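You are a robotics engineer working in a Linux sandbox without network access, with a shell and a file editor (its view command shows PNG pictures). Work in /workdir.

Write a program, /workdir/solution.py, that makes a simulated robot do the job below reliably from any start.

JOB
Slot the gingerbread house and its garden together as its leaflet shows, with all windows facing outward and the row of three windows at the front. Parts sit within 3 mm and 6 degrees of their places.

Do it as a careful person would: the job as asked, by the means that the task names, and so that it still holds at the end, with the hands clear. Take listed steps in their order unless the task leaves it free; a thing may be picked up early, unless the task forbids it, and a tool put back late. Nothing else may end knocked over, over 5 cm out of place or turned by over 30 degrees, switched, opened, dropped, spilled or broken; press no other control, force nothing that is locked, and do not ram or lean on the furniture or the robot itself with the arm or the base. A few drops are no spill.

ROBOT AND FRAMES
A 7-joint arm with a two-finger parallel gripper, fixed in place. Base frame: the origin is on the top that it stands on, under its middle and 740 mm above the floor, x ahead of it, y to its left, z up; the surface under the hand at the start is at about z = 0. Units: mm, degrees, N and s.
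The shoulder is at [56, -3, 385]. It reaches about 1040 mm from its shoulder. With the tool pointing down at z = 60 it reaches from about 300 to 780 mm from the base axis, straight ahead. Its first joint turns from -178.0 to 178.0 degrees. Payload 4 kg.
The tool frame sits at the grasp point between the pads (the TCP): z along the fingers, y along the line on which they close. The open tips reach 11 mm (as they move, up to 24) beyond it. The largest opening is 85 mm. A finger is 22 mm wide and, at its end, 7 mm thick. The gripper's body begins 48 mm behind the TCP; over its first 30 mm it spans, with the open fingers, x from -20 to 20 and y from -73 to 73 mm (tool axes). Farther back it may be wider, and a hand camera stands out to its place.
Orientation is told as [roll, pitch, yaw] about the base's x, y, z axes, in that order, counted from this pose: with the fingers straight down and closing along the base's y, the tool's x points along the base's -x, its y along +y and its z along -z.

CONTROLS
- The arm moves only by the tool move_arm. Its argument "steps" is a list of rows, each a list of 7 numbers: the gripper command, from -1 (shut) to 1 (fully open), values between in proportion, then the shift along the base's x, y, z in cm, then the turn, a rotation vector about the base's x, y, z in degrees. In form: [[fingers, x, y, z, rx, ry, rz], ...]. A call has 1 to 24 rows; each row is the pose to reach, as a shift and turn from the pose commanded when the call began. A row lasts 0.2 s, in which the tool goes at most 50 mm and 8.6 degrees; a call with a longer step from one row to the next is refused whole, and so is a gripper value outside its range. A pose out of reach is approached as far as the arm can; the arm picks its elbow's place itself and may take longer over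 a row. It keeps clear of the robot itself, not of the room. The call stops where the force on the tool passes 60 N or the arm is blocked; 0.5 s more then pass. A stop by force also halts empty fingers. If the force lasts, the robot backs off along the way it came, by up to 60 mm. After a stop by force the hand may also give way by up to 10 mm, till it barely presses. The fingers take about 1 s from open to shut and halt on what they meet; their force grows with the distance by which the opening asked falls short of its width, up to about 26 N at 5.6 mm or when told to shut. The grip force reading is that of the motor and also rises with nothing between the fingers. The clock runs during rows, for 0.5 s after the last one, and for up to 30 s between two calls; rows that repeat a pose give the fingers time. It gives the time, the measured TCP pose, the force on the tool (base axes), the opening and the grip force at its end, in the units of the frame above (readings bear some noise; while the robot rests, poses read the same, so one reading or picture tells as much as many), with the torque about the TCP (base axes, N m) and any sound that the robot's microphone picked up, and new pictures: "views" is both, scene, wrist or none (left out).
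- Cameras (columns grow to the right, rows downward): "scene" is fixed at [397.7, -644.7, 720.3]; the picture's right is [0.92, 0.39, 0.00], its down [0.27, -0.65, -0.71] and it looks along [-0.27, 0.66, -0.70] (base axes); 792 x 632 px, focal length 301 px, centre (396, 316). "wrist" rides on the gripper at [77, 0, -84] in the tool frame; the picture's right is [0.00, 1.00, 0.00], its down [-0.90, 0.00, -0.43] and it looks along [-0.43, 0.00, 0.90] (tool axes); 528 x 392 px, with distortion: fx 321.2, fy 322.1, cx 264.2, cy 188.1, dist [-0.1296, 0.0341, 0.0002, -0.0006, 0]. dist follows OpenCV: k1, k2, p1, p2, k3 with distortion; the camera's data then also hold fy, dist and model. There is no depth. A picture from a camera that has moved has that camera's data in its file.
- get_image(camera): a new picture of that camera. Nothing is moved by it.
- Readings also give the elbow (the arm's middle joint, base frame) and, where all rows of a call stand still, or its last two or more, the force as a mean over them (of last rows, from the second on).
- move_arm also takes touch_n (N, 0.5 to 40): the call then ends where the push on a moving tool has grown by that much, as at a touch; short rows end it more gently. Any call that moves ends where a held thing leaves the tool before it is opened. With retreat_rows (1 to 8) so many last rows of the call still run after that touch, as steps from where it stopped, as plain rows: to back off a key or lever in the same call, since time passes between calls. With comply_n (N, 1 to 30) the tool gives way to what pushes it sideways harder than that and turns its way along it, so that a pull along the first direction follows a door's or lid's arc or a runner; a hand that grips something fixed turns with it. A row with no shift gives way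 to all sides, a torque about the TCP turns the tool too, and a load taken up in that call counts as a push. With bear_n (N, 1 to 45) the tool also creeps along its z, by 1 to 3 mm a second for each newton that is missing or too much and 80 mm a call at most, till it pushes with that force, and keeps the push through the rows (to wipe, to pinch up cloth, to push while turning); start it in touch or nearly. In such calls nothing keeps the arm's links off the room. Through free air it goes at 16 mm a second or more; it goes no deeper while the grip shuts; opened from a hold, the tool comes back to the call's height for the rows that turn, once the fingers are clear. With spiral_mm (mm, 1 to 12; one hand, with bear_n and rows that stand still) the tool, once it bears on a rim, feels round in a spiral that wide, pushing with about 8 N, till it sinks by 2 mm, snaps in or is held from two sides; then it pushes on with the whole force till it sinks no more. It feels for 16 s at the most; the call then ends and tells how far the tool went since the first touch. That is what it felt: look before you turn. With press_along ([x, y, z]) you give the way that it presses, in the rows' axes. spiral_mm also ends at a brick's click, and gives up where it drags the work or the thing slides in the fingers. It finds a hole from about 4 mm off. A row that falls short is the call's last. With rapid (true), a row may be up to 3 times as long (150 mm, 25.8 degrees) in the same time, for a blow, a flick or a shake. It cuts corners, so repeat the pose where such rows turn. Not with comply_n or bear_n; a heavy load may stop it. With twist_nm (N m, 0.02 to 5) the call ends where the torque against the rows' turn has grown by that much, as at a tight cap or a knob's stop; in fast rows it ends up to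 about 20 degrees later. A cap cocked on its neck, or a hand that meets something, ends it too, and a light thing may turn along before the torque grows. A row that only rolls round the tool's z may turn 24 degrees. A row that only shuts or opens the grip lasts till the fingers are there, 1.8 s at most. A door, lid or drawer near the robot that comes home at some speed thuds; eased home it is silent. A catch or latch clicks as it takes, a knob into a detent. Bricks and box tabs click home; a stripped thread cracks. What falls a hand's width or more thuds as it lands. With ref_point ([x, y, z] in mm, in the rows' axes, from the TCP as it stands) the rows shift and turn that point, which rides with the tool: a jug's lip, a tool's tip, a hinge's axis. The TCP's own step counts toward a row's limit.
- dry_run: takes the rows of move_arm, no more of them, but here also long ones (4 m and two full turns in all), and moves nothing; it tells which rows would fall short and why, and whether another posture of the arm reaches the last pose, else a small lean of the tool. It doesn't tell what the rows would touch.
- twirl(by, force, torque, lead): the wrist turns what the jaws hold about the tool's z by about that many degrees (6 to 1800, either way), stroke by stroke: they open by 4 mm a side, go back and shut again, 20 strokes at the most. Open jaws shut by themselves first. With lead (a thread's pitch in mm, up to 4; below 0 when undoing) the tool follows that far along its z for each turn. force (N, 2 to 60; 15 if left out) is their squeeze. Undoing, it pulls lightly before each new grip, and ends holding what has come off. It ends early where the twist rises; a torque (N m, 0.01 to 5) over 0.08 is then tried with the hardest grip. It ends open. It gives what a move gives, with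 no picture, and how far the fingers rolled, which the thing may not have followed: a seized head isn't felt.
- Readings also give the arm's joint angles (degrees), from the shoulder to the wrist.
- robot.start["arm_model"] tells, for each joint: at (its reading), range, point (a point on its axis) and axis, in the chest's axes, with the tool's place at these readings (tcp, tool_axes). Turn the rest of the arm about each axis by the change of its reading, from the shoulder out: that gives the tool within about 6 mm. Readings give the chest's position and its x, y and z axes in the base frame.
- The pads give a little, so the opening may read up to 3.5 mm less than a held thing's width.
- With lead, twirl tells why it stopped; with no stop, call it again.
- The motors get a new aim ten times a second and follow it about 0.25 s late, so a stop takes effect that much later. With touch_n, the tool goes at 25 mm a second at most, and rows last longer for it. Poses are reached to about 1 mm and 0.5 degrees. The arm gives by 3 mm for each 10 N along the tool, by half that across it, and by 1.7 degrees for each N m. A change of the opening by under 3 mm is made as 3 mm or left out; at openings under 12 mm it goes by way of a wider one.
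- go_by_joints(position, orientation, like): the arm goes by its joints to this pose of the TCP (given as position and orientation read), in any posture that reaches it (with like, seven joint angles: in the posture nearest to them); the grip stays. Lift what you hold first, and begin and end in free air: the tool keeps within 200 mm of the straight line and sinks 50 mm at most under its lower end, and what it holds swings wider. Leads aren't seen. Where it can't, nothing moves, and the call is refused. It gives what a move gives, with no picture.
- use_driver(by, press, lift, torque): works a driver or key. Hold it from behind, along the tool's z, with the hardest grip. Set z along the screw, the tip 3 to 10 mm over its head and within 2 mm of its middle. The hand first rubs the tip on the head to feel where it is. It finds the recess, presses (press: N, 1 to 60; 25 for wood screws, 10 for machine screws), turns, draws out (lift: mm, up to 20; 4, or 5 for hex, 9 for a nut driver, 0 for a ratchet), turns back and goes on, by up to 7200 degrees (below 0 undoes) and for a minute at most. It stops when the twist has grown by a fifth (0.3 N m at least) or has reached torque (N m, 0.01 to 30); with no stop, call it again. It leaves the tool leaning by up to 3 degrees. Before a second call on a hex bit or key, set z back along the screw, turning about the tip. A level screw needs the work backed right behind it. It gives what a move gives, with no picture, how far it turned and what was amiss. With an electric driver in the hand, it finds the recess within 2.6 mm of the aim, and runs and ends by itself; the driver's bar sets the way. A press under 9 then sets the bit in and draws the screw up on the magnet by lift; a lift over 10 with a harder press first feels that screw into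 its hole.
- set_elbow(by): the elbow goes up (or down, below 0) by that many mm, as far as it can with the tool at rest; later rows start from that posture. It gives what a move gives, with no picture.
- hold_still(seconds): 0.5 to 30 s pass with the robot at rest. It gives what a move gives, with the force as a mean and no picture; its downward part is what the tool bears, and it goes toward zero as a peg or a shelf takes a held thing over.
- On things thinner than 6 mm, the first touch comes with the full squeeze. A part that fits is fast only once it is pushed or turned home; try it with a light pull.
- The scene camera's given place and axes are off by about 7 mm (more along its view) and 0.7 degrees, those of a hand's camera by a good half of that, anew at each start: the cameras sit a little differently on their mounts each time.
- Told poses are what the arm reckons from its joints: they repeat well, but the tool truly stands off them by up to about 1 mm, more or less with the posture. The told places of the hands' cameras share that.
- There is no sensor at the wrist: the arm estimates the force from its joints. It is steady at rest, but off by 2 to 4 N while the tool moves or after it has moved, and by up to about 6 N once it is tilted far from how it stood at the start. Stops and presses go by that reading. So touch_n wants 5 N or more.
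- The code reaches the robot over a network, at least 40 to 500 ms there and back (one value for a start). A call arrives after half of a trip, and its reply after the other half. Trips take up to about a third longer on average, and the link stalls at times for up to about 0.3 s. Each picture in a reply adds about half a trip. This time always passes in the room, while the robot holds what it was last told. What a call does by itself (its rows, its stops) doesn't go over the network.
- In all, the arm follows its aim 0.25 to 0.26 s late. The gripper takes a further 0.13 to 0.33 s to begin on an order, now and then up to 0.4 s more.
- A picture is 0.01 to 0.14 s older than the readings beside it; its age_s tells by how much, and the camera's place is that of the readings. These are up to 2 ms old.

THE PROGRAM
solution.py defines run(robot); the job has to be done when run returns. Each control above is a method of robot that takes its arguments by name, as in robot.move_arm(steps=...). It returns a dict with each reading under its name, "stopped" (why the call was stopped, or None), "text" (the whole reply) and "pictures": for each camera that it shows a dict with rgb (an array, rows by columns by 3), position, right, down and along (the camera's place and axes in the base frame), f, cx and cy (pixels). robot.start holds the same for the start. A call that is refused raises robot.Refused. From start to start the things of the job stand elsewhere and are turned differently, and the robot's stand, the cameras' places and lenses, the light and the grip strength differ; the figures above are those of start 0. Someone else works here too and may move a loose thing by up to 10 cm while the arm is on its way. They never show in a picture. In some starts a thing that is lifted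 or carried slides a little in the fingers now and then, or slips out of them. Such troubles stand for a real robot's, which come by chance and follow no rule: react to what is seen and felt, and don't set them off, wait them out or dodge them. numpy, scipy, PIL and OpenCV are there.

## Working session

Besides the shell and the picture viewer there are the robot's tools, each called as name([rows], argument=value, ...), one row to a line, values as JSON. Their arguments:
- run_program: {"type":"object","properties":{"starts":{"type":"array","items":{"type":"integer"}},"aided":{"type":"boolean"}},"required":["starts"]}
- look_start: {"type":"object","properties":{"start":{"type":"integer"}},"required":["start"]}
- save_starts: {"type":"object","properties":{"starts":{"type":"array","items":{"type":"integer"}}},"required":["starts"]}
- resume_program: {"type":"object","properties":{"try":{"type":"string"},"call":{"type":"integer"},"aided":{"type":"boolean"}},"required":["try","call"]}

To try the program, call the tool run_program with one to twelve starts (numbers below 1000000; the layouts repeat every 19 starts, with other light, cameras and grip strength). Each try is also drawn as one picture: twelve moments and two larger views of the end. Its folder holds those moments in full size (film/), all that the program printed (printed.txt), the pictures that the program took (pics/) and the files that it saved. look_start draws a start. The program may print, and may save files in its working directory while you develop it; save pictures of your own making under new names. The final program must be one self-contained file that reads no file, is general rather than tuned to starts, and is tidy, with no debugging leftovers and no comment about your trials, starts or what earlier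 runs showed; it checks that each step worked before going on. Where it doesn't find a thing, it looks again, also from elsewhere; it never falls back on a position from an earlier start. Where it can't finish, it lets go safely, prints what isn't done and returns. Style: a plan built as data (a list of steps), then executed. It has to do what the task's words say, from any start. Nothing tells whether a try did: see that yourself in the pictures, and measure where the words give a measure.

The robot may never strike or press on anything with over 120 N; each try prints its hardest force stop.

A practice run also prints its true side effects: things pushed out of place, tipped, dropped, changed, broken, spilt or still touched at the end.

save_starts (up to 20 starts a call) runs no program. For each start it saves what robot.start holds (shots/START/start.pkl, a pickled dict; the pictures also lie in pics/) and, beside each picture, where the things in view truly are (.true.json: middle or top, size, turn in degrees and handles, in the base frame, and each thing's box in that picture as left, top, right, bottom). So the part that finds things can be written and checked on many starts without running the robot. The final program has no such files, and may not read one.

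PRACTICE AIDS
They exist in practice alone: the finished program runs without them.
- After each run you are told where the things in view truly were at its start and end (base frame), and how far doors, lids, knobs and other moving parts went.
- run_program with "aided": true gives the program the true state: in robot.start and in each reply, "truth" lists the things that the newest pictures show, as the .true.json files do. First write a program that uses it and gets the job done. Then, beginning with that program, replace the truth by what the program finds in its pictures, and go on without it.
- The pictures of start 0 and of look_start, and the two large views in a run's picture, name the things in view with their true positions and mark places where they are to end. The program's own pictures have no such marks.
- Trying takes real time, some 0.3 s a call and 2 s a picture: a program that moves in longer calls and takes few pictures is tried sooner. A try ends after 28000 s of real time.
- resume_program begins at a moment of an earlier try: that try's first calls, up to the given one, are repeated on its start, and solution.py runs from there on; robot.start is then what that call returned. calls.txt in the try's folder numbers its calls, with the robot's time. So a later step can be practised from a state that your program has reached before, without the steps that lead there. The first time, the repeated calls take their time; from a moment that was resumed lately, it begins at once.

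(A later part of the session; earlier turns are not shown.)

```bash
cd /workdir; cat src/d_parts* src/e_arm*
```

```text
# ---------------------------------------------------------------- the parts and the plan

@dataclass(eq=False)
class Hold:
    """A way to hold a part, in the part's own axes."""
    point: tuple            # where the lowest corners of the pads come
    across: np.ndarray      # the line on which the fingers close
    width: float
    bite: float             # how far the opening asked lies under the width: little, since biscuits dent
    tilts: range = range(-40, 51, 10)
    play: float = 8         # how much wider the fingers are opened

    @property
    def opening(self):
        return self.width + self.play

    def grasp(self, side, tilt):
        """The tool's pose on the part. With a tilt above 0 the camera goes down."""
        lean = frame((0, 0, 0), side * np.cross(Z, self.across), -Z) @ turn(-tilt * Y)
        return shift(self.point) @ shift(11 * abs(np.sin(np.radians(tilt))) * Z) @ lean @ shift(-fingertip(self.width) * Z)


@dataclass
class Kind:
    holds: list = field(default_factory=list)
    likeness: int = 1       # in how many turns about its upright axis it looks the same
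    holder: str = None      # what it stands in, if not on the table
    trims: tuple = ()       # where only the trim tells its front from its back: the kinds that share its outline


def by_faces(height, x=0, **options):
    return Hold((x, 0, height), Y, 8, .7, **options)


WALLS = ('back_wall', 'front_wall')
KINDS = dict(
    base=Kind(), rack=Kind(), strip=Kind(likeness=2), leaflet=Kind(),
    bay=Kind([Hold((0, 0, 35), Y, 20, .9), Hold((0, 0, 35), X, 38, .9)], trims=('bay',)),
    door=Kind([by_faces(46)], 1, 'rack', ('door',)),
    gable=Kind([by_faces(143)], 2, 'rack'),
    back_wall=Kind([by_faces(86)], 1, 'rack', WALLS),
    front_wall=Kind([by_faces(86)], 1, 'rack', WALLS),
    roof=Kind([Hold((0, -5, 10.5), X, 32, .9)]),
    stack=Kind([Hold((0, 0, 13), X, 27, .9), Hold((0, 0, 15), Y, 31, .9)], 2),
    pot=Kind([Hold((0, 0, 16), X, 12, .8)], 16),
    trunk=Kind([by_faces(49)], 2, 'rack'),
    crown=Kind([by_faces(29, 18)], 2, 'rack'),
    railing=Kind([by_faces(22, tilts=range(-10, 21, 10))], 2, 'rack'),
    pillar_box=Kind([Hold((0, 0, 31), X, 23.4, 1.3)], 16),
    lamp=Kind([Hold((0, 0, 36), X, 9, .7, range(-10, 21, 10), 22)], 16, 'strip'),
)

# Where things can stand in their holders, and how high these reach.
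SLOTS = dict(rack=[shift(x, y, RACK_FLOOR) @ turn(yaw * Z) for yaw in (0, 180) for y in GROOVES for x in range(-140, 141, 4)],
             strip=[shift(x, 0, RACK_FLOOR) for x in STRIP_HOLES])


@dataclass
class Step:
    """One part to put in. Its seat is told on the base, whose front is towards -y; the rest is told from the seat."""
    name: str
    kind: str
    seat: np.ndarray
    hosts: tuple = ()       # the earlier parts that carry it; without any, the base does
    marks: tuple = (14.3, 7.5)      # heights: the gate, where it is lined up, then those where its entry is checked
    way: tuple = ((0, 0, 45),)    # the points by which it comes to the gate
    span: float = 10        # how far its tabs or slots reach along x

    @property
    def approach(self):
        return self.way + ((0, 0, self.marks[0]),)


def on_base(x, y, z, yaw=0):
    return shift(x, y, z) @ turn(yaw * Z)


def wall_step(name, kind, yaw):
    return Step(name, kind, on_base(0, 39, BASE_TOP, yaw) @ shift(-48 * Y), GABLES, (52.5, 44, 27, 19),
                ((0, -8, 140), (0, -4, 66)), 54)


def roof_step(name, yaw):
    seat = on_base(0, 39, 12.5, yaw) @ shift(0, -30.65, 139.25) @ turn(SLOPE * X)
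    return Step(name, 'roof', seat, GABLES, way=((0, -4, 45),), span=54)


def railing_step(name, x):
    """A railing goes in leaning a little to the front, which keeps the hand off the eaves."""
    seat = on_base(x, -97, BASE_TOP) @ turn(2.5 * X) @ shift(-11.5 * Z)
    return Step(name, 'railing', seat, way=((0, -12, 60), (0, -2, 26)), span=15)


GABLES = ('left gable', 'right gable')
PLAN = [
    Step('bay window', 'bay', on_base(-21, -25.5, 12), span=19),
    Step('door', 'door', on_base(26, -19.5, 12.5)),
    Step('left gable', 'gable', on_base(-54, 39, 12.5, 90), way=((0, 0, 75),), span=25),
    Step('right gable', 'gable', on_base(54, 39, 12.5, 90), way=((0, 0, 75),), span=25),
    wall_step('back wall', 'back_wall', 180),
    wall_step('front wall', 'front_wall', 0),
    roof_step('back roof', 180),
    roof_step('front roof', 0),
    Step('left stack', 'stack', on_base(-54, 39, 177.6), ('left gable',), (16.5, 9.5), span=6),
    Step('right stack', 'stack', on_base(54, 39, 177.6), ('right gable',), (16.5, 9.5), span=6),
    Step('left pot', 'pot', on_base(-54, 39, 195.6), ('left stack',), (13.5, 6), span=0),
    Step('right pot', 'pot', on_base(54, 39, 195.6), ('right stack',), (13.5, 6), span=0),
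    Step('trunk', 'trunk', on_base(-82, -59, 12), way=((-20, -20, 70), (0, 0, 34))),
    Step('crown', 'crown', on_base(-82, -59, 35.3, 90), ('trunk',), (55, 46, 22, 14), ((-15, 0, 75),), 4),
    railing_step('left railing', -20),
    railing_step('right railing', 48),
    Step('pillar box', 'pillar_box', on_base(94, -93, 12), span=0),
    Step('lamp post', 'lamp', on_base(100, -51, 12), span=0),
]


# ---------------------------------------------------------------- the arm

FULL_OPENING = 85.2
MAST = np.array([-65, 120])     # it stands on the robot's foot


class Trouble(Exception):
    """Something didn't go as planned."""


class Linkage:
    """The arm with its elbow held up. A posture is: swing, lean, bend, twist, wrist and roll."""

    LOW = np.array([-165, -60, 14, -130, 10, -168])
    HIGH = np.array([118, 110, 143, 130, 112, 168])

    def __init__(self, start):
        model = start['arm_model']
        points = np.array(list(model['point']) + [model['tcp']]) @ np.array(start['chest axes']) + start['chest position']
        self.shoulder = np.r_[points[0, :2], points[1, 2]]
        self.upper, self.fore, self.hand = norm(points[[3, 5, 7]] - points[[1, 3, 5]])

    def posture(self, tool):
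        wrist = apply(tool, -self.hand * Z) - self.shoulder
        cosine = (wrist @ wrist - self.upper ** 2 - self.fore ** 2) / (2 * self.upper * self.fore)
        bend = np.arccos(np.clip(cosine, -1, 1))
        lean = angle(wrist, Z) - heading((self.upper + self.fore * np.cos(bend), self.fore * np.sin(bend)))
        forearm = turn(heading(wrist) * Z) @ turn((lean + np.degrees(bend)) * Y)
        rest = forearm[:3, :3].T @ tool[:3, :3]
        return np.array([heading(wrist), lean, np.degrees(bend), heading(rest[:, 2]), angle(rest[:, 2], Z),
                         heading(rest[2] * [1, -1, 0])])

    def elbow(self, posture):
        """The elbow's pose, with z along the forearm."""
        swing, lean, bend = posture[:3]
        return shift(self.shoulder) @ turn(swing * Z) @ turn(lean * Y) @ shift(self.upper * Z) @ turn(bend * Y)

    def tool(self, posture):
        twist, wrist, roll = posture[3:]
        return (self.elbow(posture) @ shift(self.fore * Z) @ turn(twist * Z) @ turn(wrist * Y) @ turn((roll + 180) * Z)
                @ shift(self.hand * Z))

    def strain(self, tool):
        """What speaks against a pose: joints near their ends, or the arm near the mast."""
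        posture = self.posture(tool)
        to_mast = norm(apply(tool, [0 * Z, -self.hand * Z])[:, :2] - MAST).min()
        margin = np.r_[np.minimum(posture - self.LOW, self.HIGH - posture), to_mast - 215]
        if margin.min() < 0:
            return np.inf
        return (np.maximum(1 - margin / (25, 10, 12, 70, 15, 10, 60), 0) ** 2).sum() * 4 + abs(posture[5]) / 200

    def nearest(self, tool):
        """The pose itself, or one near it if it is out of reach."""
        return self.tool(np.clip(self.posture(tool), self.LOW, self.HIGH))

    def sweep(self, a, b, pace):
        """Poses from a to b along which every joint turns evenly, by so many degrees at the most."""
        first, last = self.posture(a), self.posture(b)
        count = int((abs(last - first) / (1, 1, 1, 2, 2, 3)).max() / pace) + 1
        return [self.tool(posture) for posture in np.linspace(first, last, count + 1)[1:-1]] + [b]


class Arm:
    """Moves the tool by poses, and keeps the last reply."""

    def __init__(self, robot):
        self.robot, self.reply = robot, robot.start
        self.linkage = Linkage(robot.start)
        self.aim, self.opening = self.pose, FULL_OPENING

    @property
    def pose(self):
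        return tool_pose(self.reply)

    def follow(self, poses, speed=1., hold=0, opening=None, look=False, **options):
        """Go through the poses in straight lines. Returns whether nothing stopped the arm."""
        self.opening = self.opening if opening is None else min(opening, FULL_OPENING)
        rows = [self.aim]
        for pose in poses:
            start, way = rows[-1], six_of(inv(rows[-1]) @ pose)
            count = int(max(norm(way[:3]) / 45, norm(way[3:]) / 8) / speed) + 1
            rows += [blend(start, pose, k / count) for k in range(1, count + 1)]
        rows = rows[1:] + rows[-1:] * hold
        for first in range(0, len(rows), 20):
            batch = rows[first:first + 20]
            steps = [[2 * self.opening / FULL_OPENING - 1, *(row - self.aim)[:3, 3] / 10, *six_of(row @ inv(self.aim))[3:]]
                     for row in batch]
            if look and first + 20 >= len(rows):
                options['views'] = 'wrist'
            self.reply = self.robot.move_arm(steps=np.array(steps).tolist(), **options)
            if not self._arrived(batch[-1]):
                return False
        return True

    def swing(self, goal):
        """Go by the joints, which keeps the elbow up. Returns whether nothing stopped the arm."""
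        for pose in self.linkage.sweep(self.aim, goal, 45):
            swing, lean, bend, twist, wrist, roll = self.linkage.posture(pose)
            orientation = Rotation.from_matrix((pose @ inv(TOOL_DOWN))[:3, :3]).as_euler('xyz', degrees=True)
            try:
                self.reply = self.robot.go_by_joints(position=pose[:3, 3].tolist(), orientation=orientation.tolist(),
                                                     like=[swing, lean, 0, bend, -twist, wrist, -roll])
                arrived = self._arrived(pose)
            except self.robot.Refused:
                arrived = self.follow(self.linkage.sweep(self.aim, pose, 3), speed=.7)
            if not arrived:
                return False
        return True

    def _arrived(self, pose):
        arrived = not self.reply['stopped'] and norm((self.pose - pose)[:3, 3]) < 6
        self.aim = pose if arrived else self.pose
        return arrived
```

```bash
cd /workdir; cat src/f_room* src/g_scout*
```

```text
# ---------------------------------------------------------------- the room

@dataclass(eq=False)
class Thing:
    kind: str
    pose: np.ndarray
    holder: 'Thing' = None      # the rack, strip or base that it stands in
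    lost: bool = False

    @property
    def shape(self):
        return SHAPES[self.kind]

    @property
    def middle(self):
        return apply(self.pose, self.shape.middle)


class Room:
    """The things as last seen, and what room they leave the arm."""

    TALLEST = 290

    def __init__(self, linkage):
        self.linkage, self.things = linkage, []
        self.floor = self.TALLEST       # nothing unknown reaches above this

    def all(self, kind):
        return [thing for thing in self.things if thing.kind == kind]

    def scene(self, *without):
        return [(thing.shape, thing.pose) for thing in self.things if thing not in without]

    def move(self, thing, pose):
        """Note a thing's new pose; what stands in it goes along."""
        for rider in self.things:
            if rider.holder is thing:
                rider.pose = pose @ inv(thing.pose) @ rider.pose
        thing.pose = pose

    def vacant(self, spots, *without):
        """Which of these spots on the table no known thing covers."""
        free = np.ones(len(spots), bool)
        for shape, pose in self.scene(*without):
            local = apply(inv(pose), at_height(spots, 0))[:, :2]
            free &= norm(local - np.clip(local, shape.low[:2], shape.high[:2])) > 3
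        return free

    def blocks(self, points):
        """Whether a known thing lies across the line through these points."""
        return any(shape.trace(apply(inv(pose), points[0]), (points[-1:] - points[0]) @ pose[:3, :3])[0][0] < 1
                   for shape, pose in self.scene())

    def gaps(self, tools, opening, reach, part=None, grasp=None):
        """For each piece of the arm, and the part if it is held so, the least gap at these poses; reach at the most."""
        cloud = np.concatenate([np.zeros((0, 3))] + [apply(pose, shape.cloud) for shape, pose in self.scene(part)])
        forearm = np.array([(-60, 60, -60, 60, 0, self.linkage.fore)])
        gaps = []
        for tool in tools:
            pieces = [(tool, hand_boxes(opening)), (self.linkage.elbow(self.linkage.posture(tool)), forearm)]
            if grasp is not None:
                pieces.append((tool @ inv(grasp), np.c_[part.shape.low, part.shape.high].reshape(1, 6)))
            gaps.append(np.concatenate([self._gaps(cloud, pose, boxes, reach) for pose, boxes in pieces]))
        return np.min(gaps, 0)

    def _gaps(self, cloud, pose, boxes, reach):
        low, high = boxes[:, ::2], boxes[:, 1::2]
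        middle, half = apply(pose, (low + high) / 2), (high - low) / 2 @ abs(pose[:3, :3]).T
        near = cloud[cloud[:, 2] > (middle - half)[:, 2].min() - reach]
        near = apply(inv(pose), near)
        near = near[((near > low.min(0) - reach) & (near < high.max(0) + reach)).all(1), None]
        gaps = norm(np.maximum(np.maximum(low - near, near - high), 0)).min(0, initial=reach)
        return np.minimum(gaps, (middle - half)[:, 2] - self.floor)

    def way_over(self, start, goal, opening, part=None, grasp=None):
        """Poses above the start and the goal between which the arm can swing freely."""
        for height in np.arange(min(start[2, 3], goal[2, 3]), 700, 30):
            ends = [self.linkage.nearest(shift(0, 0, max(0, height - pose[2, 3])) @ pose) for pose in (start, goal)]
            if all(self.gaps([tool], opening, 25, part, grasp).min() >= 25 for tool in ends + self.linkage.sweep(*ends, 2.5)):
                return ends
        raise Trouble('there is no free way for the arm')


@dataclass
class Route:
    """The way by which the tool comes down to a part or its seat."""
    room: Room
    part: Thing
    grasp: np.ndarray
    opening: float
    tools: list     # from above to the end

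    @cached_property
    def strain(self):
        return max(self.room.linkage.strain(tool) for tool in (self.tools[0], self.tools[-1]))

    @cached_property
    def crowding(self):
        above = [shift(height * Z) @ self.tools[0] for height in (30, 60, 100, 150)]
        gaps = self.room.gaps(self.tools + above, self.opening, 12, self.part)
        return np.inf if gaps.min() < .7 else (1 - gaps / 12) ** 2 @ np.linspace(2, 8, len(gaps))


@dataclass
class Handling:
    """How to bring a part to its seat."""
    cost: float
    part: Thing = None
    hold: Hold = None
    turned: np.ndarray = None   # the turn that leaves the part looking the same and suits its seat
    grasp: np.ndarray = None    # the tool's pose on the part so turned


HOVER = 65      # how far above its grasp the tool stops to look


def plan_handling(room, part, place, seat, approach=((0, 0, 40),)):
    """The best way to hold a part both at the place where it stands and at its seat."""
    kind, options = KINDS[part.kind], []
    turns = [turn(yaw * Z) for yaw in np.arange(kind.likeness) * 360 / kind.likeness]
    sides = (1, -1) if kind.likeness < 3 else (1,)
    for hold, side, tilt in [(hold, *way) for hold in kind.holds for way in product(sides, hold.tilts)]:
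        grasp, opening = hold.grasp(side, tilt), hold.opening
        picks = [Route(room, part, turned @ grasp, opening, [place @ shift(h * Z) @ turned @ grasp for h in (HOVER, 30, 0)])
                 for turned in turns]
        drops = [Route(room, part, turned @ grasp, opening, [seat @ shift(h) @ turned @ grasp for h in approach + (0 * Z,)])
                 for turned in turns]
        awkward = (tilt / (22 if tilt > 0 else 16)) ** 2 + kind.holds.index(hold)
        options += [(awkward + pick.strain + drop.strain, hold, pick, drop) for pick, drop in product(picks, drops)]
    best = Handling(np.inf)
    for cost, hold, pick, drop in sorted(options, key=lambda option: option[0]):
        if cost < best.cost and cost + pick.crowding < best.cost and cost + pick.crowding + drop.crowding < best.cost:
            best = Handling(cost + pick.crowding + drop.crowding, part, hold, pick.grasp @ inv(drop.grasp), drop.grasp)
    return best


# ---------------------------------------------------------------- looking round

def camera_pose(target, distance, bearing, dip):
    """A camera that looks at a point, along this bearing and so far below the level."""
    return shift(target) @ turn(bearing * Z) @ turn(dip * Y) @ frame((0, 0, 0), Y, X) @ shift(-distance * Z)


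def rest_of(kind):
    return shift(RACK_FLOOR * Z) if KINDS[kind].holder else np.eye(4)


def upright(kind, pose):
    """The nearest pose in which a thing of this kind stands as it should."""
    x, y, yaw = place_of(pose)
    return shift(x, y, 0) @ turn(yaw * Z) @ rest_of(kind)


@cache
def finder_for(kind):
    return Finder(SHAPES[kind], rest_of(kind), RACK_TOP * bool(KINDS[kind].holder), not KINDS[kind].holder)


def slots_in(holder_kind, pose):
    return np.array([place_of(pose @ slot) for slot in SLOTS[holder_kind]])


class Scout:
    """Carries the hand's camera about, and keeps the room up to date."""

    def __init__(self, robot):
        self.arm = Arm(robot)
        self.room = Room(self.arm.linkage)
        self.mount = told_mount(robot.start)
        self.base = self.held = self.grasp = None

    def move(self, poses, **options):
        self.insist(lambda: self.arm.follow(poses, **options))

    def insist(self, action):
        if not (action() or action()):
            raise Trouble(f"the arm didn't get there ({self.arm.reply['stopped']})")

    def travel(self, goal, **options):
        first, last = self.room.way_over(self.arm.aim, goal, self.arm.opening, self.held, self.grasp)
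        self.move([first], speed=.7)
        self.insist(lambda: self.arm.swing(last))
        self.move([goal], speed=.7, hold=1, look=True, **options)

    def view(self):
        if 'wrist' not in self.arm.reply.get('pictures', ()):
            self.arm.follow([], hold=1, look=True)
        return View(self.arm.reply, self.mount)

    def look_at(self, target, distance, bearings=range(0, 360, 90), dip=65):
        """Take a picture of a point, along one of these bearings as nearly as the arm and the room allow."""
        linkage, options = self.arm.linkage, []
        now = linkage.posture(self.arm.aim)
        for bearing, aside, steeper, farther in product(bearings, range(-60, 61, 20), (0, -10, 10, 20), (0, 50, 100)):
            camera = camera_pose(target, distance + farther, bearing + aside, dip + steeper)
            cost = (aside / 25) ** 2 + (steeper / 8) ** 2 + (farther / 40) ** 2 + linkage.strain(camera @ inv(self.mount))
            options.append((cost + abs(linkage.posture(camera @ inv(self.mount)) - now).max() / 100, camera))
        for cost, camera in sorted(options, key=lambda option: option[0]):
            tool = camera @ inv(self.mount)
            sight = np.linspace(camera[:3, 3], target, 12)[:-3]
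            if (cost < np.inf and tool[2, 3] > 150 and not self.room.blocks(sight)
                    and self.room.gaps([tool], self.arm.opening, 30, self.held, self.grasp).min() >= 30):
                self.travel(tool)
                return self.view()
        return self.view()

    def look_down(self, azimuth, radius):
        return self.look_at(apply(turn(azimuth * Z), radius * X), 490, [azimuth + 180], 90)

    def survey(self):
        """Find the base, learn how the camera sits on the hand, and find everything else."""
        self.move([shift(max(0, Room.TALLEST + 80 - self.arm.aim[2, 3]) * Z) @ self.arm.aim], opening=0, hold=2)
        self.find_base()
        views = self.look_round()
        self.calibrate(views)
        for _ in range(2):
            found = self.search('leaflet', views)
            if found and found[0].quality > .3:
                self.room.things.append(Thing('leaflet', found[0].pose))
        self.room.floor = 0
        wanted = ['rack', 'strip'] + [step.kind for step in PLAN]
        for kind in sorted(wanted, key=lambda kind: -SHAPES[kind].radius - 1000 * (kind in SLOTS)):
            pose = self.identify(kind, views)
            if pose is None:
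                views += self.look_round(18)
                pose = self.identify(kind, views)
            if pose is None:
                raise Trouble(f"a {kind.replace('_', ' ')} is nowhere to be seen")
            self.room.things.append(Thing(kind, pose, self.holder_of(kind)))

    def find_base(self):
        first = heading(self.arm.aim[:3, 3])
        for radius, aside in product((430, 650), (40, 0, -40, 80, -80, 120, -120)):
            found = self.search('base', [self.look_down(min(first + aside, 90), radius)])
            if found and found[0].quality > .3:
                middle = found[0].pose[:3, 3]
                found = self.search('base', [self.look_down(heading(middle), norm(middle))])
                if found and found[0].quality > .5 and found[0].count > 250:
                    self.base = Thing('base', found[0].pose)
                    self.room.things.append(self.base)
                    return
        raise Trouble('the base is nowhere to be seen')

    def look_round(self, aside=0):
        """Pictures of the table around the base: from above, and at a slant from all sides."""
        azimuth, front = heading(self.base.pose[:3, 3]) + aside, heading(self.base.pose[:3, 1]) + aside
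        views = [self.look_down(turned, 420) for turned in np.linspace(min(azimuth + 60, 92), azimuth - 80, 5)]
        views += [self.look_down(turned, 690) for turned in np.linspace(azimuth - 50, min(azimuth + 54, 108), 5)]
        views += [self.look_at(apply(self.base.pose, (x, 90, 90)), 480, [front + turned], 52)
                  for x, turned in ((220, 0), (-330, 0), (-380, 45))]
        return views + [self.look_at(self.base.middle, 490, [azimuth + turned], dip)
                        for turned, dip in ((130, 56), (80, 90), (30, 58), (-30, 90), (-90, 56))]

    def calibrate(self, views):
        """Correct the camera's place on the hand, so that all pictures show the base in one place on the table."""
        for spans in ((20, 10, 4), (4, 2)):
            fits = [fit([view], self.base.shape, self.base.pose, (9, 9, 9, 2, 2, 2), spans=spans) for view in views]
            sightings = [(view.tool, inv(view.camera) @ found.pose,
                          inv(np.linalg.cholesky(found.spread + np.diag((.3, .3, .3, .1, .1, .06)) ** 2)))
                         for view, found in zip(views, fits) if found.quality > .5 and found.count > 200]

            def misses(change):
                base, mount = self.base.pose @ motion(change[6:]), self.mount @ motion(change[:6])
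                return np.concatenate([weight @ six_of(inv(base) @ tool @ mount @ seen) for tool, seen, weight in sightings]
                                      + [change[:6] / (6, 6, 6, 1, 1, 1), base[2, [0, 1, 3]] / (.003, .003, .7)])

            change = least_squares(misses, np.zeros(12), loss='soft_l1', f_scale=2).x
            self.mount, self.base.pose = self.mount @ motion(change[:6]), upright('base', self.base.pose @ motion(change[6:]))
            for view in views:
                view.camera = view.tool @ self.mount

    def holder_of(self, kind):
        return next(iter(self.room.all(KINDS[kind].holder)), None)

    def settle(self, kind, pose, views, *without, doubt=8):
        """Fit a thing that stands about there to the pictures that show it best."""
        shape, points = SHAPES[kind], apply(pose, SHAPES[kind].spot[:40])
        views = sorted(views, key=lambda view: -view.shows(view.project(points)).mean() / norm(view.camera[:3, 3] - points[0]))
        sway = (.35, .4, .2) if KINDS[kind].holds else (1, .3, .3)
        return fit(views[:4], shape, upright(kind, pose), (doubt, doubt, *sway, doubt), self.room.scene(*without),
                   (6, 3, 2) if shape.radius < 150 else (20, 10, 4, 3))

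    def search(self, kind, views, *without):
        """Fits for a thing of this kind that isn't known yet, the likeliest first."""
        finder, holder = finder_for(kind), self.holder_of(kind)

        def allowed(spots):
            return self.room.vacant(spots, holder, *without) & (norm(spots) < 1000)

        if holder:
            places = slots_in(holder.kind, holder.pose)
            poses = finder.best(views, places[allowed(places[:, :2])], 6, .2)
        else:
            poses = finder.best(views, np.concatenate([finder.guesses(view, allowed) for view in views]), 4)
        if kind in ('base', 'rack'):
            poses = [pose @ turn(yaw * Z) for pose in poses[:2] for yaw in (0, 90, 180, 270)]
        fits = [self.settle(kind, pose, views, *without) for pose in poses]
        contents = [name for name in KINDS if KINDS[name].holder == kind]

        def promise(found):
            filled = [finder_for(name).likeness(views, slots_in(kind, found.pose)).max() for name in contents]
            return (found.quality + .1) * finder.likeness(views, place_of(found.pose)[None])[0] * np.mean(filled or 1) ** 3

        return sorted((found for found in fits if allowed(found.pose[None, :2, 3])[0]), key=promise, reverse=True)

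    def identify(self, kind, views, *without):
        """The pose of a thing of this kind, or None. What isn't plain from the pictures gets a closer look."""
        for found in self.search(kind, views, *without):
            if found.quality > (.3 if kind == 'rack' else .58):
                return found.pose
            if found.quality > .2:
                view = self.look_at(apply(found.pose, SHAPES[kind].middle), 280 + SHAPES[kind].radius)
                found = self.settle(kind, found.pose, [view], *without)
                if found.quality > .5:
                    return found.pose
        return None

    def track(self, thing, view, doubt=8):
        """Bring a thing's pose up to date from a picture. Returns whether it is where it was."""
        if thing.holder is self.base:
            found = fit([view], thing.shape, thing.pose, (.7, 1, .7, 1, .5, 1), self.room.scene(thing), (6, 3, 2))
        else:
            found = self.settle(thing.kind, thing.pose, [view], thing, doubt=doubt)
        if found.quality > .4:
            self.room.move(thing, found.pose)
        return found.quality > .4

    def find_again(self, thing):
        """Look for a thing that isn't where it was: first nearby, then all over the table."""
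        views, first = [], heading(thing.middle) + 180
        thing.holder, thing.lost = self.holder_of(thing.kind), True
        for attempt in range(4):
            views += [self.look_at(thing.middle, 380, [first + 100 * attempt], 75)] if attempt < 3 else self.look_round()
            pose = self.identify(thing.kind, views, thing)
            if pose is not None:
                self.room.move(thing, pose)
                thing.lost = False
                return
        raise Trouble(f"a {thing.kind.replace('_', ' ')} is nowhere to be seen")
```

```bash
cd /workdir; cat src/h_builder*; cat tmp/dev_tail.py
```

```text
# ---------------------------------------------------------------- building

STEPS = {step.name: step for step in PLAN}
STILL = (.2, .6, .2, .5, .2, .6)    # how far a part may be from where it was gripped, in the tool's axes
SLID = (4, .6, 5, .6, 7, .6)
PECKS = ((0, 0), (0, .5), (0, -.5), (1, 0), (-1, 0), (0, .9), (0, -.9))


class Builder(Scout):
    """Carries out the steps of the plan."""

    def __init__(self, robot):
        super().__init__(robot)
        self.placed, self.origins = {}, {}
        self.hold = self.first_grasp = None

    def assemble(self, step):
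        for attempt in range(5):
            try:
                part = self.pick(step)
                self.insert(step)
                self.release(step)
                self.check(step, part)
                return
            except Trouble as trouble:
                print(f'{step.name}: {trouble}')
                if self.held:
                    self.put_back()
        raise Trouble(f"the {step.name} wouldn't go in")

    # taking a part

    def handling(self, step, part, place):
        return plan_handling(self.room, part, place, self.seat(step), step.approach)

    def choose(self, step):
        """Of parts that are alike, take the one that leaves the best handling for all of them."""
        steps = [other for other in PLAN if other.kind == step.kind and other.name not in self.placed]
        parts = [part for part in self.room.all(step.kind) if part not in self.placed.values()]
        for part in parts:
            if part.lost:
                self.find_again(part)
        parts = [part for part in parts if part.holder is self.base] or parts
        choices = [[self.handling(other, part, part.pose) for other, part in zip(steps, order)]
                   for order in permutations(parts)]
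        best = min(choices, key=lambda choice: choice[0].cost + sum(min(later.cost, 1000) for later in choice[1:]))[0]
        return best.part or parts[0]

    def inspect(self, part):
        """See that a part and the loose things near it are where they were, and which way it faces."""
        trimmed = KINDS[part.kind].trimmed
        for attempt in range(3):
            bearings = heading(part.pose[:3, 1]) + np.arange(0, 360, 180 if trimmed or part.holder else 90)
            view = self.look_closely(part, bearings, 55 if trimmed else 65)
            there = self.track(part, view)
            for thing in self.room.things:
                if thing is not part and self.in_plain_view(thing, view) and not self.track(thing, view):
                    self.find_again(thing)
            if there:
                break
            self.find_again(part)
        side = unit(apply(inv(part.pose), view.camera[:3, 3]))[1]
        if trimmed and there and abs(side) > .2:
            towards = part.pose @ turn(180 * Z * (side > 0))
            part.pose = towards @ turn(180 * Z * (trim_contrast(view, part.shape, towards) < 1.35))

    def look_closely(self, part, bearings, dip):
        self.arm.opening = 0
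        return self.look_at(part.middle + part.shape.radius / 4 * Z, 260 + part.shape.radius * .7, bearings, dip)

    def in_plain_view(self, thing, view):
        if thing.holder or not KINDS[thing.kind].holds:
            return False
        points = apply(thing.pose, thing.shape.spot[:40])
        nearest = view.trace(unit(points - view.camera[:3, 3]), [(thing.shape, thing.pose)] + self.room.scene(thing))[1]
        return (view.shows(view.project(points)) & (nearest == 0)).mean() > .9

    def pick(self, step):
        part = self.choose(step)
        self.inspect(part)
        if self.handling(step, part, part.pose).cost == np.inf:
            self.shunt(step, part)
            self.inspect(part)
        self.take(self.handling(step, part, part.pose), step.marks[0] + 10 if part.holder is self.base else 25)
        return part

    def shunt(self, step, part):
        """Set a part down anew, turned or at a place that has come free, since no grasp suits both its place and its seat."""
        places = [part.pose] + [origin.pose for origin in self.origins.values() if origin.holder is part.holder]
        spots = [place @ turn(yaw * Z) for place in places for yaw in range(0, 360, 180 if part.holder else 90)]
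        options = [(plan_handling(self.room, part, part.pose, spot), spot) for spot in spots
                   if self.room.vacant(apply(spot, 1.1 * part.shape.cloud)[:, :2], part, part.holder).all()]
        handling, spot = min(options, key=lambda option: option[0].cost + self.handling(step, part, option[1]).cost,
                             default=(Handling(np.inf), None))
        self.take(handling, 25)
        self.origins[part].pose = upright(part.kind, spot)
        self.put_back()

    def take(self, handling, lift):
        if handling.cost == np.inf:
            raise Trouble('the hand has no room to take it and put it in')
        part, hold, grasp = handling.part, handling.hold, handling.grasp
        part.pose = part.pose @ handling.turned
        self.arm.opening = hold.width + PLAY
        self.travel(part.pose @ shift(HOVER * Z) @ grasp)
        for attempt in range(4):
            view = self.view()
            if not self.track(part, view, 2):
                self.move([part.pose @ shift(HOVER * Z) @ grasp])
                raise Trouble("it isn't where it was")
            off = six_of(inv(view.tool) @ part.pose @ grasp)
            if attempt == 3 or (abs(off) < (1.2, .6, 1.2, 1.5, 2, 1.5)).all():
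                break
            aim = part.pose @ grasp @ inv(view.tool) @ self.arm.aim
            self.move([shift(8 * part.pose[:3, 2]) @ aim, aim], speed=.3, hold=1, look=True)
        self.squeeze(hold)
        if part.holder is not self.base:
            self.origins[part] = Thing(part.kind, upright(part.kind, part.pose), part.holder)
        self.held, self.hold, part.holder = part, hold, None
        self.grasp = self.first_grasp = grasp @ inv(motion(off * (1, 0, 1, 0, 1, 0)))
        self.move([shift(lift * part.pose[:3, 2]) @ self.arm.aim], speed=.15, hold=1, look=True)
        self.see_held(self.view())

    def squeeze(self, hold):
        """Close the fingers till they hold the part lightly."""
        for harder in (0, 0, .1, .1, .2, .3, .4, .6, .9, 1.3, 1.8, 2.4):
            self.arm.follow([], hold=5, opening=hold.width - hold.bite - harder)
            if self.arm.reply['grasp_force'] > 1.2:
                return
            self.arm.follow([], hold=3, opening=hold.width + PLAY)
        self.move([shift(HOVER * Z) @ self.arm.aim])
        raise Trouble('the fingers closed on nothing')

    def see_held(self, view):
        """Note how the part sits in the fingers."""
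        part, pinch, due = self.held, self.grasp @ shift(14 * Z), view.tool @ inv(self.grasp)
        found = fit([view], part.shape, due, about(pinch, STILL), self.room.scene(part), (4, 2))
        if found.quality < .7:
            slid = hunt([view], part.shape, due, about(pinch, SLID), self.room.scene(part))
            if slid.quality > max(found.quality + .2, .5):
                found, self.grasp = slid, inv(slid.pose) @ view.tool
        if found.quality < .3 and self.arm.reply['grasp_force'] < .8:
            part.pose, part.lost = upright(part.kind, due), True
            self.held = self.grasp = None
            raise Trouble('it has slipped out of the fingers')
        part.pose = found.pose
        slip = six_of(inv(self.first_grasp) @ self.grasp)
        if found.quality < .3 or norm(slip[:3]) > 4.5 or norm(slip[3:]) > 3:
            raise Trouble('it has slid in the fingers')

    def put_back(self):
        part, origin = self.held, self.origins[self.held]
        self.travel(shift(30 * Z) @ origin.pose @ self.grasp)
        self.arm.follow([origin.pose @ self.grasp], speed=.1, touch_n=8)
        self.let_go()
        part.pose, part.holder = origin.pose, origin.holder
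        self.move([shift(HOVER * Z) @ self.arm.aim], speed=.3)

    def let_go(self):
        self.arm.follow([], hold=4, opening=self.hold.width + PLAY)
        self.held = self.grasp = None

    # putting it in

    def seat(self, step):
        """Where a part belongs, given how the parts that carry it stand."""
        seat = self.base.pose @ step.seat
        due, real = [], []
        for name in step.hosts:
            if name in self.placed:
                host = inv(step.seat) @ STEPS[name].seat
                contact = inv(host)[:3, 3] * (1, 0, 1)
                due.append(apply(host, contact))
                real.append(apply(inv(seat) @ self.placed[name].pose, contact))
        if not due:
            return seat
        yaw = (heading(real[-1] - real[0]) - heading(due[-1] - due[0]) + 180) % 360 - 180
        return seat @ shift(np.mean(real, 0) - np.mean(due, 0)) @ turn(yaw * Z)

    def see_seat(self, step, view):
        base = fit([view], self.base.shape, upright('base', self.base.pose), (1.5, 1.5, .5, .15, .15, .4),
                   self.room.scene(self.base), (8, 3, 2))
        if base.quality < .3 and base.count > 60:
            self.base.lost = True
            raise Trouble("the base isn't where it was")
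        self.room.move(self.base, base.pose)
        for name in step.hosts:
            host = self.placed[name]
            found = fit([view], host.shape, host.pose, (.5, .5, .3, .25, .15, .8), self.room.scene(host), (4, 2),
                        self.seat(STEPS[name]))
            host.pose = found.pose if found.quality > .3 else host.pose
        return self.seat(step)

    def measure(self, step):
        """From a new picture: the seat, and the held part's pose as told from it."""
        view = self.view()
        self.see_held(view)
        seat = self.see_seat(step, view)
        return seat, inv(seat) @ self.held.pose

    def insert(self, step):
        self.travel(self.seat(step) @ shift(step.way[0]) @ self.grasp)
        for offset in step.approach[1:]:
            seat, pose = self.measure(step)
            self.descend(seat @ shift(offset) @ inv(seat @ pose) @ self.arm.aim, seat, .25)
        for peck in PECKS:
            self.line_up(step, shift(*peck, step.marks[0]))
            top = self.arm.aim
            try:
                if self.enter(step):
                    return
            except Trouble:
                self.move([shift(10 * seat[:3, 2]) @ top], speed=.15)
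                raise
            self.descend(top, seat, .15)
        raise Trouble("it won't enter its seat")

    def descend(self, aim, seat, speed):
        """Come to a pose from above, so that the joints lag as they will when the part goes in."""
        self.move([shift(8 * seat[:3, 2]) @ turn(.15 * Z) @ aim, aim], speed=speed, hold=1, look=True)

    def line_up(self, step, goal):
        """Correct the part's place at the gate. The wrist's joints stick a little, so slight turns are left alone."""
        for gain in (1, .9, .8, .7, .6, .6, .5, 0):
            seat, pose = self.measure(step)
            off = six_of(inv(goal) @ pose)
            off[3:] *= abs(off[3:]) > (.7, .7, max(.4, 20 / (step.span + 5)))
            if not gain or (abs(off) <= np.array((.5, .25, 1, 0, 0, 0)) * (1.6 - .6 * gain)).all():
                return
            self.descend(seat @ goal @ motion(-gain * off) @ inv(seat @ goal) @ self.arm.aim, seat, .12)

    def enter(self, step):
        """Lower the part from mark to mark. Returns whether it kept up with the hand's aim all the way."""
        seat, top, start = self.seat(step), self.arm.aim, self.held.pose
        height = (inv(seat) @ start)[2, 3]
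        for mark in step.marks[1:] + (0,):
            self.arm.follow([shift((mark - height) * seat[:3, 2]) @ top], speed=.08, hold=1, look=True, touch_n=8)
            self.see_held(self.view())
            if (inv(seat) @ self.held.pose)[2, 3] - mark > (1.4 if mark else 2.5):
                return False
        return True

    def release(self, step):
        seat, home, self.held.holder = self.seat(step), self.arm.aim, self.base
        self.let_go()
        self.move([seat @ shift(offset) @ inv(seat) @ home for offset in step.way[::-1]], speed=.3)

    def check(self, step, part):
        """See from the side whether a part sits in its seat."""
        inward = np.sign((on_base(0, 39, 0) - step.seat)[:2, 3] @ step.seat[:2, 1] + .1)
        for aside in (0, 180, 70):
            view = self.look_closely(part, [heading(inward * self.seat(step)[:3, 1]) + aside], 50)
            seat = self.see_seat(step, view)
            found = fit([view], part.shape, seat, (1, 1, 1, 1, 1, 1.5), self.room.scene(part), (6, 3, 2))
            if found.quality < .6:
                found = max(found, hunt([view], part.shape, seat @ shift(5 * Z), (3, 3, 6, 5, 5, 5), self.room.scene(part)),
                            key=lambda other: other.quality + .15 * (other is found))
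            if found.quality > .45:
                part.pose, off = found.pose, six_of(inv(seat) @ found.pose)
                if norm(off[:3]) > 2 or norm(off[3:]) > 4:
                    raise Trouble("it doesn't sit in its place")
                self.placed[step.name] = part
                return
        part.lost = True
        raise Trouble("it isn't in its place")


def run(robot):
    builder = Builder(robot)
    try:
        builder.survey()
        for step in PLAN:
            builder.assemble(step)
    except Trouble as trouble:
        print('Not done:', ', '.join(step.name for step in PLAN if step.name not in builder.placed), f'({trouble})')


# ---- development wrapper
import pickle as _p, time as _t, sys as _s, traceback as _tb
np.set_printoptions(precision=2,suppress=True,linewidth=200)
_FITS=[];_NAME={id(s):k for k,s in SHAPES.items()};_B=[None]
class Rec:
    def __init__(s,r): s.r=r;s.start=r.start;s.Refused=r.Refused;s.shots=[];s.log=[]
    def __getattr__(s,n):
        def f(**k):
            try: o=getattr(s.r,n)(**k)
            except s.r.Refused as e: _log('  refused',n,str(e)[:80]);raise
            if 'wrist' in (o.get('pictures') or {}): o['shot']=len(s.shots);s.shots.append(o)
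            if o.get('stopped'): _log('  STOP',n,o['stopped'][:90],o['wrist_force'],o['width'],o['grasp_force'])
            s.log.append((n,k,{a:b for a,b in o.items() if a not in('pictures','truth')}))
            return o
        return f
_LOG=open('dev.txt','w',buffering=1)
def _log(*a):
    r=_B[0].arm.robot if _B[0] else None
    print(f"[{len(r.log)}|{len(r.shots)-1}|{_B[0].arm.reply['time_s']:.0f}]" if r else '',*a,file=_LOG)
_vi=View.__init__
def _vinit(s,reply,mount): _vi(s,reply,mount);s.shot=reply.get('shot',-1)
View.__init__=_vinit
_fit=fit
def fit(views,shape,start,spread,others=(),spans=(8,3),prior=None):
    f=_fit(views,shape,start,spread,others,spans,prior)
    fr=_s._getframe(1)
    while fr.f_code.co_name.startswith('<') or fr.f_code.co_name=='hunt': fr=fr.f_back
    _FITS.append(dict(by=fr.f_code.co_name,shots=[v.shot for v in views],kind=_NAME[id(shape)],start=start,spread=spread,others=[(_NAME[id(a)],b) for a,b in others],spans=spans,prior=prior,pose=f.pose,q=f.quality,e=f.edges,c=f.colours,n=f.count,cov=f.spread))
    return f
def _wrap(cls,name,after):
    old=getattr(cls,name)
    def new(s,*a,**k):
        n=len(_FITS);t=_t.process_time()
        try: o=old(s,*a,**k)
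        except Trouble as e: _log(' !',name,e,[(f['kind'],round(f['q'],2)) for f in _FITS[n:][-5:]]);raise
        after(s,a,o,_FITS[n:],_t.process_time()-t);return o
    setattr(cls,name,new)
_q=lambda F:' '.join(f"{f['kind'][:5]}{f['q']:.2f}/{f['n']}" for f in F)
_wrap(Scout,'calibrate',lambda s,a,o,F,t:_log('calib',six_of(inv(told_mount(s.arm.robot.start))@s.mount),place_of(s.base.pose),sum(f['q']>.5 and f['n']>200 for f in F[len(F)//2:])))
_wrap(Scout,'search',lambda s,a,o,F,t:_log('search',a[0],' '.join(f'{f.quality:.2f}{place_of(f.pose).round().astype(int).tolist()}'.replace(' ','') for f in o[:3]),f'{t:.1f}s'))
_wrap(Scout,'track',lambda s,a,o,F,t:_log('  track',_q(F),six_of(inv(F[0]['start'])@F[0]['pose'])))
_best=lambda F:max(F,key=lambda f:f['q'])
_wrap(Builder,'see_held',lambda s,a,o,F,t:_log('  held',_q(F[:1]),six_of(inv(F[0]['start'])@F[0]['pose']),'F',s.arm.reply['grasp_force'],'h',(inv(s.seat(_ST[0]))@s.held.pose)[2,3].round(1),'Wz',s.arm.reply['wrist_force'][2],*(['SLID' if s.held.pose is not F[0]['pose'] else 'best',round(_best(F[1:])['q'],2),six_of(inv(F[0]['start'])@_best(F[1:])['pose'])] if len(F)>1 else [])))
_wrap(Builder,'squeeze',lambda s,a,o,F,t:_log('  squeeze',round(a[0].width-s.arm.opening,1),s.arm.reply['grasp_force'],s.arm.reply['width'],'tilt',round(angle(s.arm.aim[:3,2],-Z)*np.sign(-s.arm.aim[2,0])),a[0].width))
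_wrap(Builder,'see_seat',lambda s,a,o,F,t:_log('  seat',_q(F),'off',six_of(inv(o)@s.held.pose) if s.held else '',*(['hosts',six_of(inv(s.base.pose@a[0].seat)@o)[[0,1,2,5]]] if a[0].hosts else [])))
_wrap(Builder,'enter',lambda s,a,o,F,t:_log('  ENTER',o))
_wrap(Builder,'shunt',lambda s,a,o,F,t:_log('  SHUNTED',place_of(a[1].pose),t))
_wrap(Builder,'put_back',lambda s,a,o,F,t:_log('  PUT BACK'))
_wrap(Builder,'check',lambda s,a,o,F,t:_log('PLACED',a[0].name,_q([_best([f for f in F if f['kind']==a[0].kind])]),six_of(inv(s.base.pose@a[0].seat)@s.placed[a[0].name].pose)))
_wrap(Builder,'choose',lambda s,a,o,F,t:_log('choose',a[0].name,place_of(o.pose),f'{t:.1f}s'))
_ST=[None]
def print(*a,**k):
    import builtins
    if 'file' not in k and _B[0]: _log('PRINT',*a)
    builtins.print(*a,**k)
_tc=trim_contrast
def trim_contrast(*a):
    c=_tc(*a);_log('  trim',round(c,2));return c
_init=Builder.__init__
def _binit(s,r): _init(s,r);_B[0]=s
Builder.__init__=_binit
_as=Builder.assemble
def _asm(s,step):
    if not set(step.hosts)<=set(s.placed): return
    _ST[0]=step
    try: _as(s,step)
    except Trouble as e: _log('SKIP',step.name,e);print('SKIP',step.name,e)
Builder.assemble=_asm
_run=run
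def run(robot):
    r=Rec(robot);t=_t.time()
    try: _run(r)
    except Exception: _tb.print_exc(file=_s.stdout)
    b=_B[0];print('placed',len(b.placed),'calls',len(r.log),'pics',len(r.shots),'sim',b.arm.reply['time_s'],'real',round(_t.time()-t),'cpu',round(_t.process_time()))
    _p.dump(r.shots,open('shots.pkl','wb'));_p.dump(r.log,open('log.pkl','wb'))
    _p.dump(dict(mount=b.mount,fits=_FITS,things=[(t.kind,t.pose) for t in b.room.things],placed={k:t.pose for k,t in b.placed.items()}),open('fits.pkl','wb'))
```

```bash
cd /workdir; cat tmp/sub.py; cat build.sh; cat tmp/ev.py; cat tmp/why.py; cat dv.py
```

```text
def sub(f,a,b):
    f='/workdir/src/'+f+'.py' if '/' not in f else f
    s=open(f).read();assert s.count(a)==1,(f,a,s.count(a));open(f,'w').write(s.replace(a,b))
def between(f,a,b,new):
    f='/workdir/src/'+f+'.py' if '/' not in f else f
    s=open(f).read();assert s.count(a)==1,(f,a,s.count(a));i=s.index(a);j=s.index(b,i+1);open(f,'w').write(s[:i]+new+s[j:])
#!/bin/bash
# build.sh [dev [extra]]
cd /workdir
cat src/a_frames.py src/b_shapes.py src/c_vision.py src/c_search.py src/d_parts.py src/e_arm.py src/f_room.py src/g_scout.py src/h_builder.py > tmp/all.py
cp tmp/all.py solution.py
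if [ -n "$1" ]; then cat tmp/dev_tail.py >> solution.py; fi
if [ -n "$2" ]; then echo "$2" >> solution.py; fi
python -m pyflakes tmp/all.py 2>/dev/null; python -c "compile(open('solution.py').read(),'s','exec')"
exec(open('/workdir/tmp/data.py').read())
class Fake:
    def __init__(s,st): s.start=st
for name in sys.argv[1:]:
    r=Run(name);st=pickle.load(open(f"shots/{int(name.split('start')[1])%19}/start.pkl",'rb'))
    n=[f for f in r.fits if f['by']=='calibrate'];V=[r.view(i) for i in sorted({f['shots'][0] for f in n})];T=truth(r.S[:len(V)+1])
    b=Builder(Fake(st));b.mount=r.mount;b.base=Thing('base',r.things[0][1]);b.room.things.append(b.base);b.room.floor=0;line=name[4:]+': '
    for kind in ['leaflet']*2+sorted(['rack','strip']+[s.kind for s in PLAN],key=lambda kind: -SHAPES[kind].radius - 1000 * (kind in SLOTS)):
        F=b.search(kind,V);f=F[0];e=[six_of(inv(p)@f.pose) for k,p in T if k==kind];e=min(e,key=lambda e:norm(e[:2]),default=None)
        L=finder_for(kind).likeness(V,np.array([place_of(x.pose) for x in F]))
        n=sum(s.kind==kind for s in PLAN)+(kind=='leaflet')*2-len(b.room.all(kind))
        bad='' if e is None or (norm(e[:2])<3 and (KINDS[kind].likeness>1 or abs(e[5])<8)) else f' BAD{e[[0,1,5]].round()}'
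        alt=[(x.quality,l) for x,l in zip(F,L) if norm((x.pose-f.pose)[:2,3])>SHAPES[kind].radius/3]
        line+=f'{kind[:5]} {f.quality*100:.0f}/{L[0]*100:.0f}'+(f'({alt[0][0]*100:.0f}/{alt[0][1]*100:.0f})' if alt and n<=1 else '')+bad+' '
        b.room.things.append(Thing(kind,f.pose,b.holder_of(kind)))
    print(line)
    line='   plan: '
    for step in PLAN:
        p=b.choose(step);h=b.handling(step,p,p.pose)
        line+=f"{step.kind[:4]} {h.cost:.0f}/"+(f"{angle(h.grasp[:3,2],-Z)*np.sign(-h.grasp[2,0]):.0f} " if h.part else 'NONE ')
        p.pose=b.seat(step);p.holder=b.base;b.placed[step.name]=p
    print(line)
exec(open('/workdir/tmp/data.py').read())
class Fake:
    def __init__(s,st): s.start=st
def room_of(name):
    p=f'/workdir/tmp/room_{name}.pkl'
    st=pickle.load(open(f"shots/{int(name.split('start')[1])%19}/start.pkl",'rb'));b=Builder(Fake(st));b.room.floor=0
    if not os.path.exists(p):
        r=Run(name);n=[f for f in r.fits if f['by']=='calibrate'];V=[r.view(i) for i in sorted({f['shots'][0] for f in n})]
        b.base=Thing('base',r.things[0][1]);b.room.things.append(b.base)
        for kind in ['leaflet']*2+sorted(['rack','strip']+[s.kind for s in PLAN],key=lambda kind: -SHAPES[kind].radius - 1000 * (kind in SLOTS)):
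            f=b.search(kind,V)[0]
            if f.quality>.3: b.room.things.append(Thing(kind,f.pose,b.holder_of(kind)))
        pickle.dump([(t.kind,t.pose) for t in b.room.things],open(p,'wb'))
    b.room.things=[]
    for k,pose in pickle.load(open(p,'rb')): b.room.things.append(Thing(k,pose,b.holder_of(k)))
    b.base=b.room.things[0];return b
def why(b,step):
  for part in [p for p in b.room.all(step.kind) if p not in b.placed.values()]:
    kind=KINDS[part.kind];seat=b.seat(step);print(step.name,'from',place_of(part.pose),'to',place_of(seat))
    turns=[turn(yaw*Z) for yaw in np.arange(kind.likeness)*360/kind.likeness];heights=list(step.way)+[(0,0,step.marks[0]),(0,0,0)]
    for hold,side,tilt in product(kind.holds,(1,-1),range(-40,51,10)):
        g=hold.grasp(side,tilt);o=hold.width+PLAY;out=[]
        for tools in ([shift(h*Z)@part.pose@g for h in(HOVER,30,0)],[seat@shift(h)@g for h in heights]):
            r=Route(b.room,part,g,o,tools);gp=b.room.gaps(tools+[shift(h*Z)@tools[0] for h in(30,60,100,150)],o,12,part)
            out.append(f"{b.room.linkage.posture(tools[-1]).round().astype(int)} s{r.strain:.1f} gap{gp.min():.1f}@{gp.argmin()}")
        print(side,tilt,' | '.join(out))
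if __name__=='__main__':
  for name,sn in zip(sys.argv[1::2],sys.argv[2::2]):
    b=room_of(name)
    for step in PLAN:
        if step.name==sn: why(b,step);break
        p=b.choose(step);p.pose=b.seat(step);p.holder=b.base;b.placed[step.name]=p
import sys,pickle,numpy as np,time,json,os
np.set_printoptions(precision=2,suppress=True,linewidth=160)
import glob
open('/workdir/tmp/all_dv.py','w').write(''.join(open(f'/workdir/src/{n}.py').read() for n in 'a_frames b_shapes c_vision c_search d_parts e_arm f_room g_scout h_builder'.split()))
exec(compile(open('/workdir/tmp/all_dv.py').read(),'/workdir/tmp/all_dv.py','exec'))
def load(run): return pickle.load(open(f'/workdir/runs/{run}/shots.pkl','rb'))
def P(x,y,z,yaw): return shift(x,y,z)@turn(yaw*Z)
def show(T): return np.r_[T[:3,3],Rotation.from_matrix(T[:3,:3]).as_euler('xyz',degrees=True)]
def draw(view,items,others=(),sc=3,crop=True,size=None):
    im=cv2.resize(((view.rgb/255)**.8*255).astype('u1'),None,fx=sc,fy=sc,interpolation=cv2.INTER_CUBIC);allp=[]
    for shape,pose in items:
        d=due_edges(view,shape,pose,list(others)+[i for i in items if i[1] is not pose])
        if not d: continue
        off,w=find_edges(view,*d[1:5],3);ok=(w*(abs(off)<1.2)).max(1)>.2
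        for p,k in zip(d[1],ok): cv2.circle(im,tuple(np.round(((p+.5)*sc-.5)*8).astype(int)),10,(0,255,0) if k else (255,0,255),-1,cv2.LINE_AA,3)
        allp+=list(d[1])
    if crop and allp:
        a=np.array(allp);c=(a.min(0)+a.max(0))/2;h=(a.max(0)-a.min(0)).max()/2+12
        im=cv2.getRectSubPix(im,(int(2*h*sc),)*2,tuple(c*sc))
    if size: im=cv2.resize(im,(size,size) if crop else (size,int(size*392/528)),interpolation=cv2.INTER_AREA if im.shape[1]>size else cv2.INTER_CUBIC)
    return im[::-1,::-1]
def sheet(ims,out,cols=3):
    h=max(i.shape[0] for i in ims);w=max(i.shape[1] for i in ims);o=np.zeros((h*((len(ims)+cols-1)//cols),w*cols,3),'u1')
    for k,i in enumerate(ims): o[k//cols*h:k//cols*h+i.shape[0],k%cols*w:k%cols*w+i.shape[1]]=i
    cv2.imwrite(out,o[...,::-1])
class Run:
    def __init__(s,name):
        s.name=name;s.S=load(name);d=pickle.load(open(f'/workdir/runs/{name}/fits.pkl','rb'));s.__dict__.update(d);s._v={}
    def view(s,i):
        if i not in s._v: s._v[i]=View(s.S[i],s.mount)
        return s._v[i]
    def sel(s,by=None,kind=None,shot=None,single=False):
        return [f for f in s.fits if (by is None or f['by']==by) and (kind is None or f['kind']==kind) and (shot is None or shot in f['shots']) and (not single or len(f['shots'])==1)]
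    def others(s,f): return [(SHAPES[k],p) for k,p in f['others']]
    def refit(s,f,**k):
        a=dict(views=[s.view(i) for i in f['shots']],shape=SHAPES[f['kind']],start=f['start'],spread=f['spread'],others=s.others(f),spans=f['spans'],prior=f['prior']);a.update(k);return fit(**a)
    def draw(s,f,i=0,size=300,pose=None,crop=True,sc=4):
        im=draw(s.view(f['shots'][i]),[(SHAPES[f['kind']],f['pose'] if pose is None else pose)],s.others(f),sc=sc,size=size,crop=crop).copy()
        cv2.putText(im,f"{s.name[-3:]}#{f['shots'][i]} e{f['e']:.2f} c{f['c']:.2f}",(2,14),0,.5,(255,255,0),1,cv2.LINE_AA);return im
def crop(R,f,i=0,pose=None,sc=4,pad=14,w=None):
    v=R.view(f['shots'][i]);S=SHAPES[f['kind']];pose=f['pose'] if pose is None else pose
    im=draw(v,[(S,pose)],R.others(f),sc=sc,crop=False)[::-1,::-1]
    p=v.project(apply(pose,S.point));p=p[v.shows(p)] if v.shows(p).any() else p
    lo=np.maximum(p.min(0)-pad,0);hi=np.minimum(p.max(0)+pad,v.size)
    if w: c=(lo[0]+hi[0])/2;lo[0]=max(0,c-w/2);hi[0]=min(v.size[0],c+w/2)
    im=im[int(lo[1]*sc):int(hi[1]*sc),int(lo[0]*sc):int(hi[0]*sc)][::-1,::-1].copy()
    cv2.putText(im,f"{R.name[9:]}#{f['shots'][i]} {f['q']:.2f}",(2,14),0,.5,(255,255,0),1,cv2.LINE_AA);return im
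def true_of(R,shot,name,near):
    c=[t for t in R.S[shot].get('truth',[]) if name in t['name']]
    return min(c,key=lambda t:norm(np.array(t['centre'])-near)) if c else None
def raw(R,sh,x0,x1,y0,y1,sc=4,grid=10):
    im=R.S[sh]['pictures']['wrist']['rgb'][y0:y1,x0:x1,:3]
    im=cv2.resize(((im/255)**.75*255).astype('u1'),None,fx=sc,fy=sc,interpolation=cv2.INTER_NEAREST if sc>4 else cv2.INTER_CUBIC)[::-1,::-1].copy()
    if grid:
        for x in range(0,im.shape[1],grid*sc): im[::6,x]=(0,255,255)
    cv2.putText(im,f"{R.name[9:]}#{sh}",(2,14),0,.5,(255,255,0),1,cv2.LINE_AA);return im
def whole(R,sh,sc=2,box=None):
    F=[f for f in R.fits if f['shots']==[sh]];last={}
    for f in F:
        key=(f['kind'],tuple(np.round(f['pose'][:3,3]/25)))
        if f['by']=='fit_held':
            key=f['kind']
            if key in last and last[key]['spans']==(2,2): continue
        last[key]=f
    v=R.view(sh);im=cv2.resize(((v.rgb/255)**.8*255).astype('u1'),None,fx=sc,fy=sc,interpolation=cv2.INTER_CUBIC)
    for f in last.values():
        d=due_edges(v,SHAPES[f['kind']],f['pose'],R.others(f))
        if not d: continue
        off,w=find_edges(v,*d[1:5],3);ok=(w*(abs(off)<1.2)).max(1)>.2
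        for p,k in zip(d[1],ok): cv2.circle(im,tuple(np.round(((p+.5)*sc-.5)*8).astype(int)),8,(0,255,0) if k else (255,0,255),-1,cv2.LINE_AA,3)
    im=im[::-1,::-1]
    if box: im=im[int(box[2]*sc):int(box[3]*sc),int(box[0]*sc):int(box[1]*sc)]
    im=im.copy();cv2.putText(im,f"{R.name[9:]}#{sh} "+' '.join(f"{f['kind'][:5]}{f['q']:.2f}" for f in last.values()),(2,14),0,.5,(255,255,0),1,cv2.LINE_AA);return im
```

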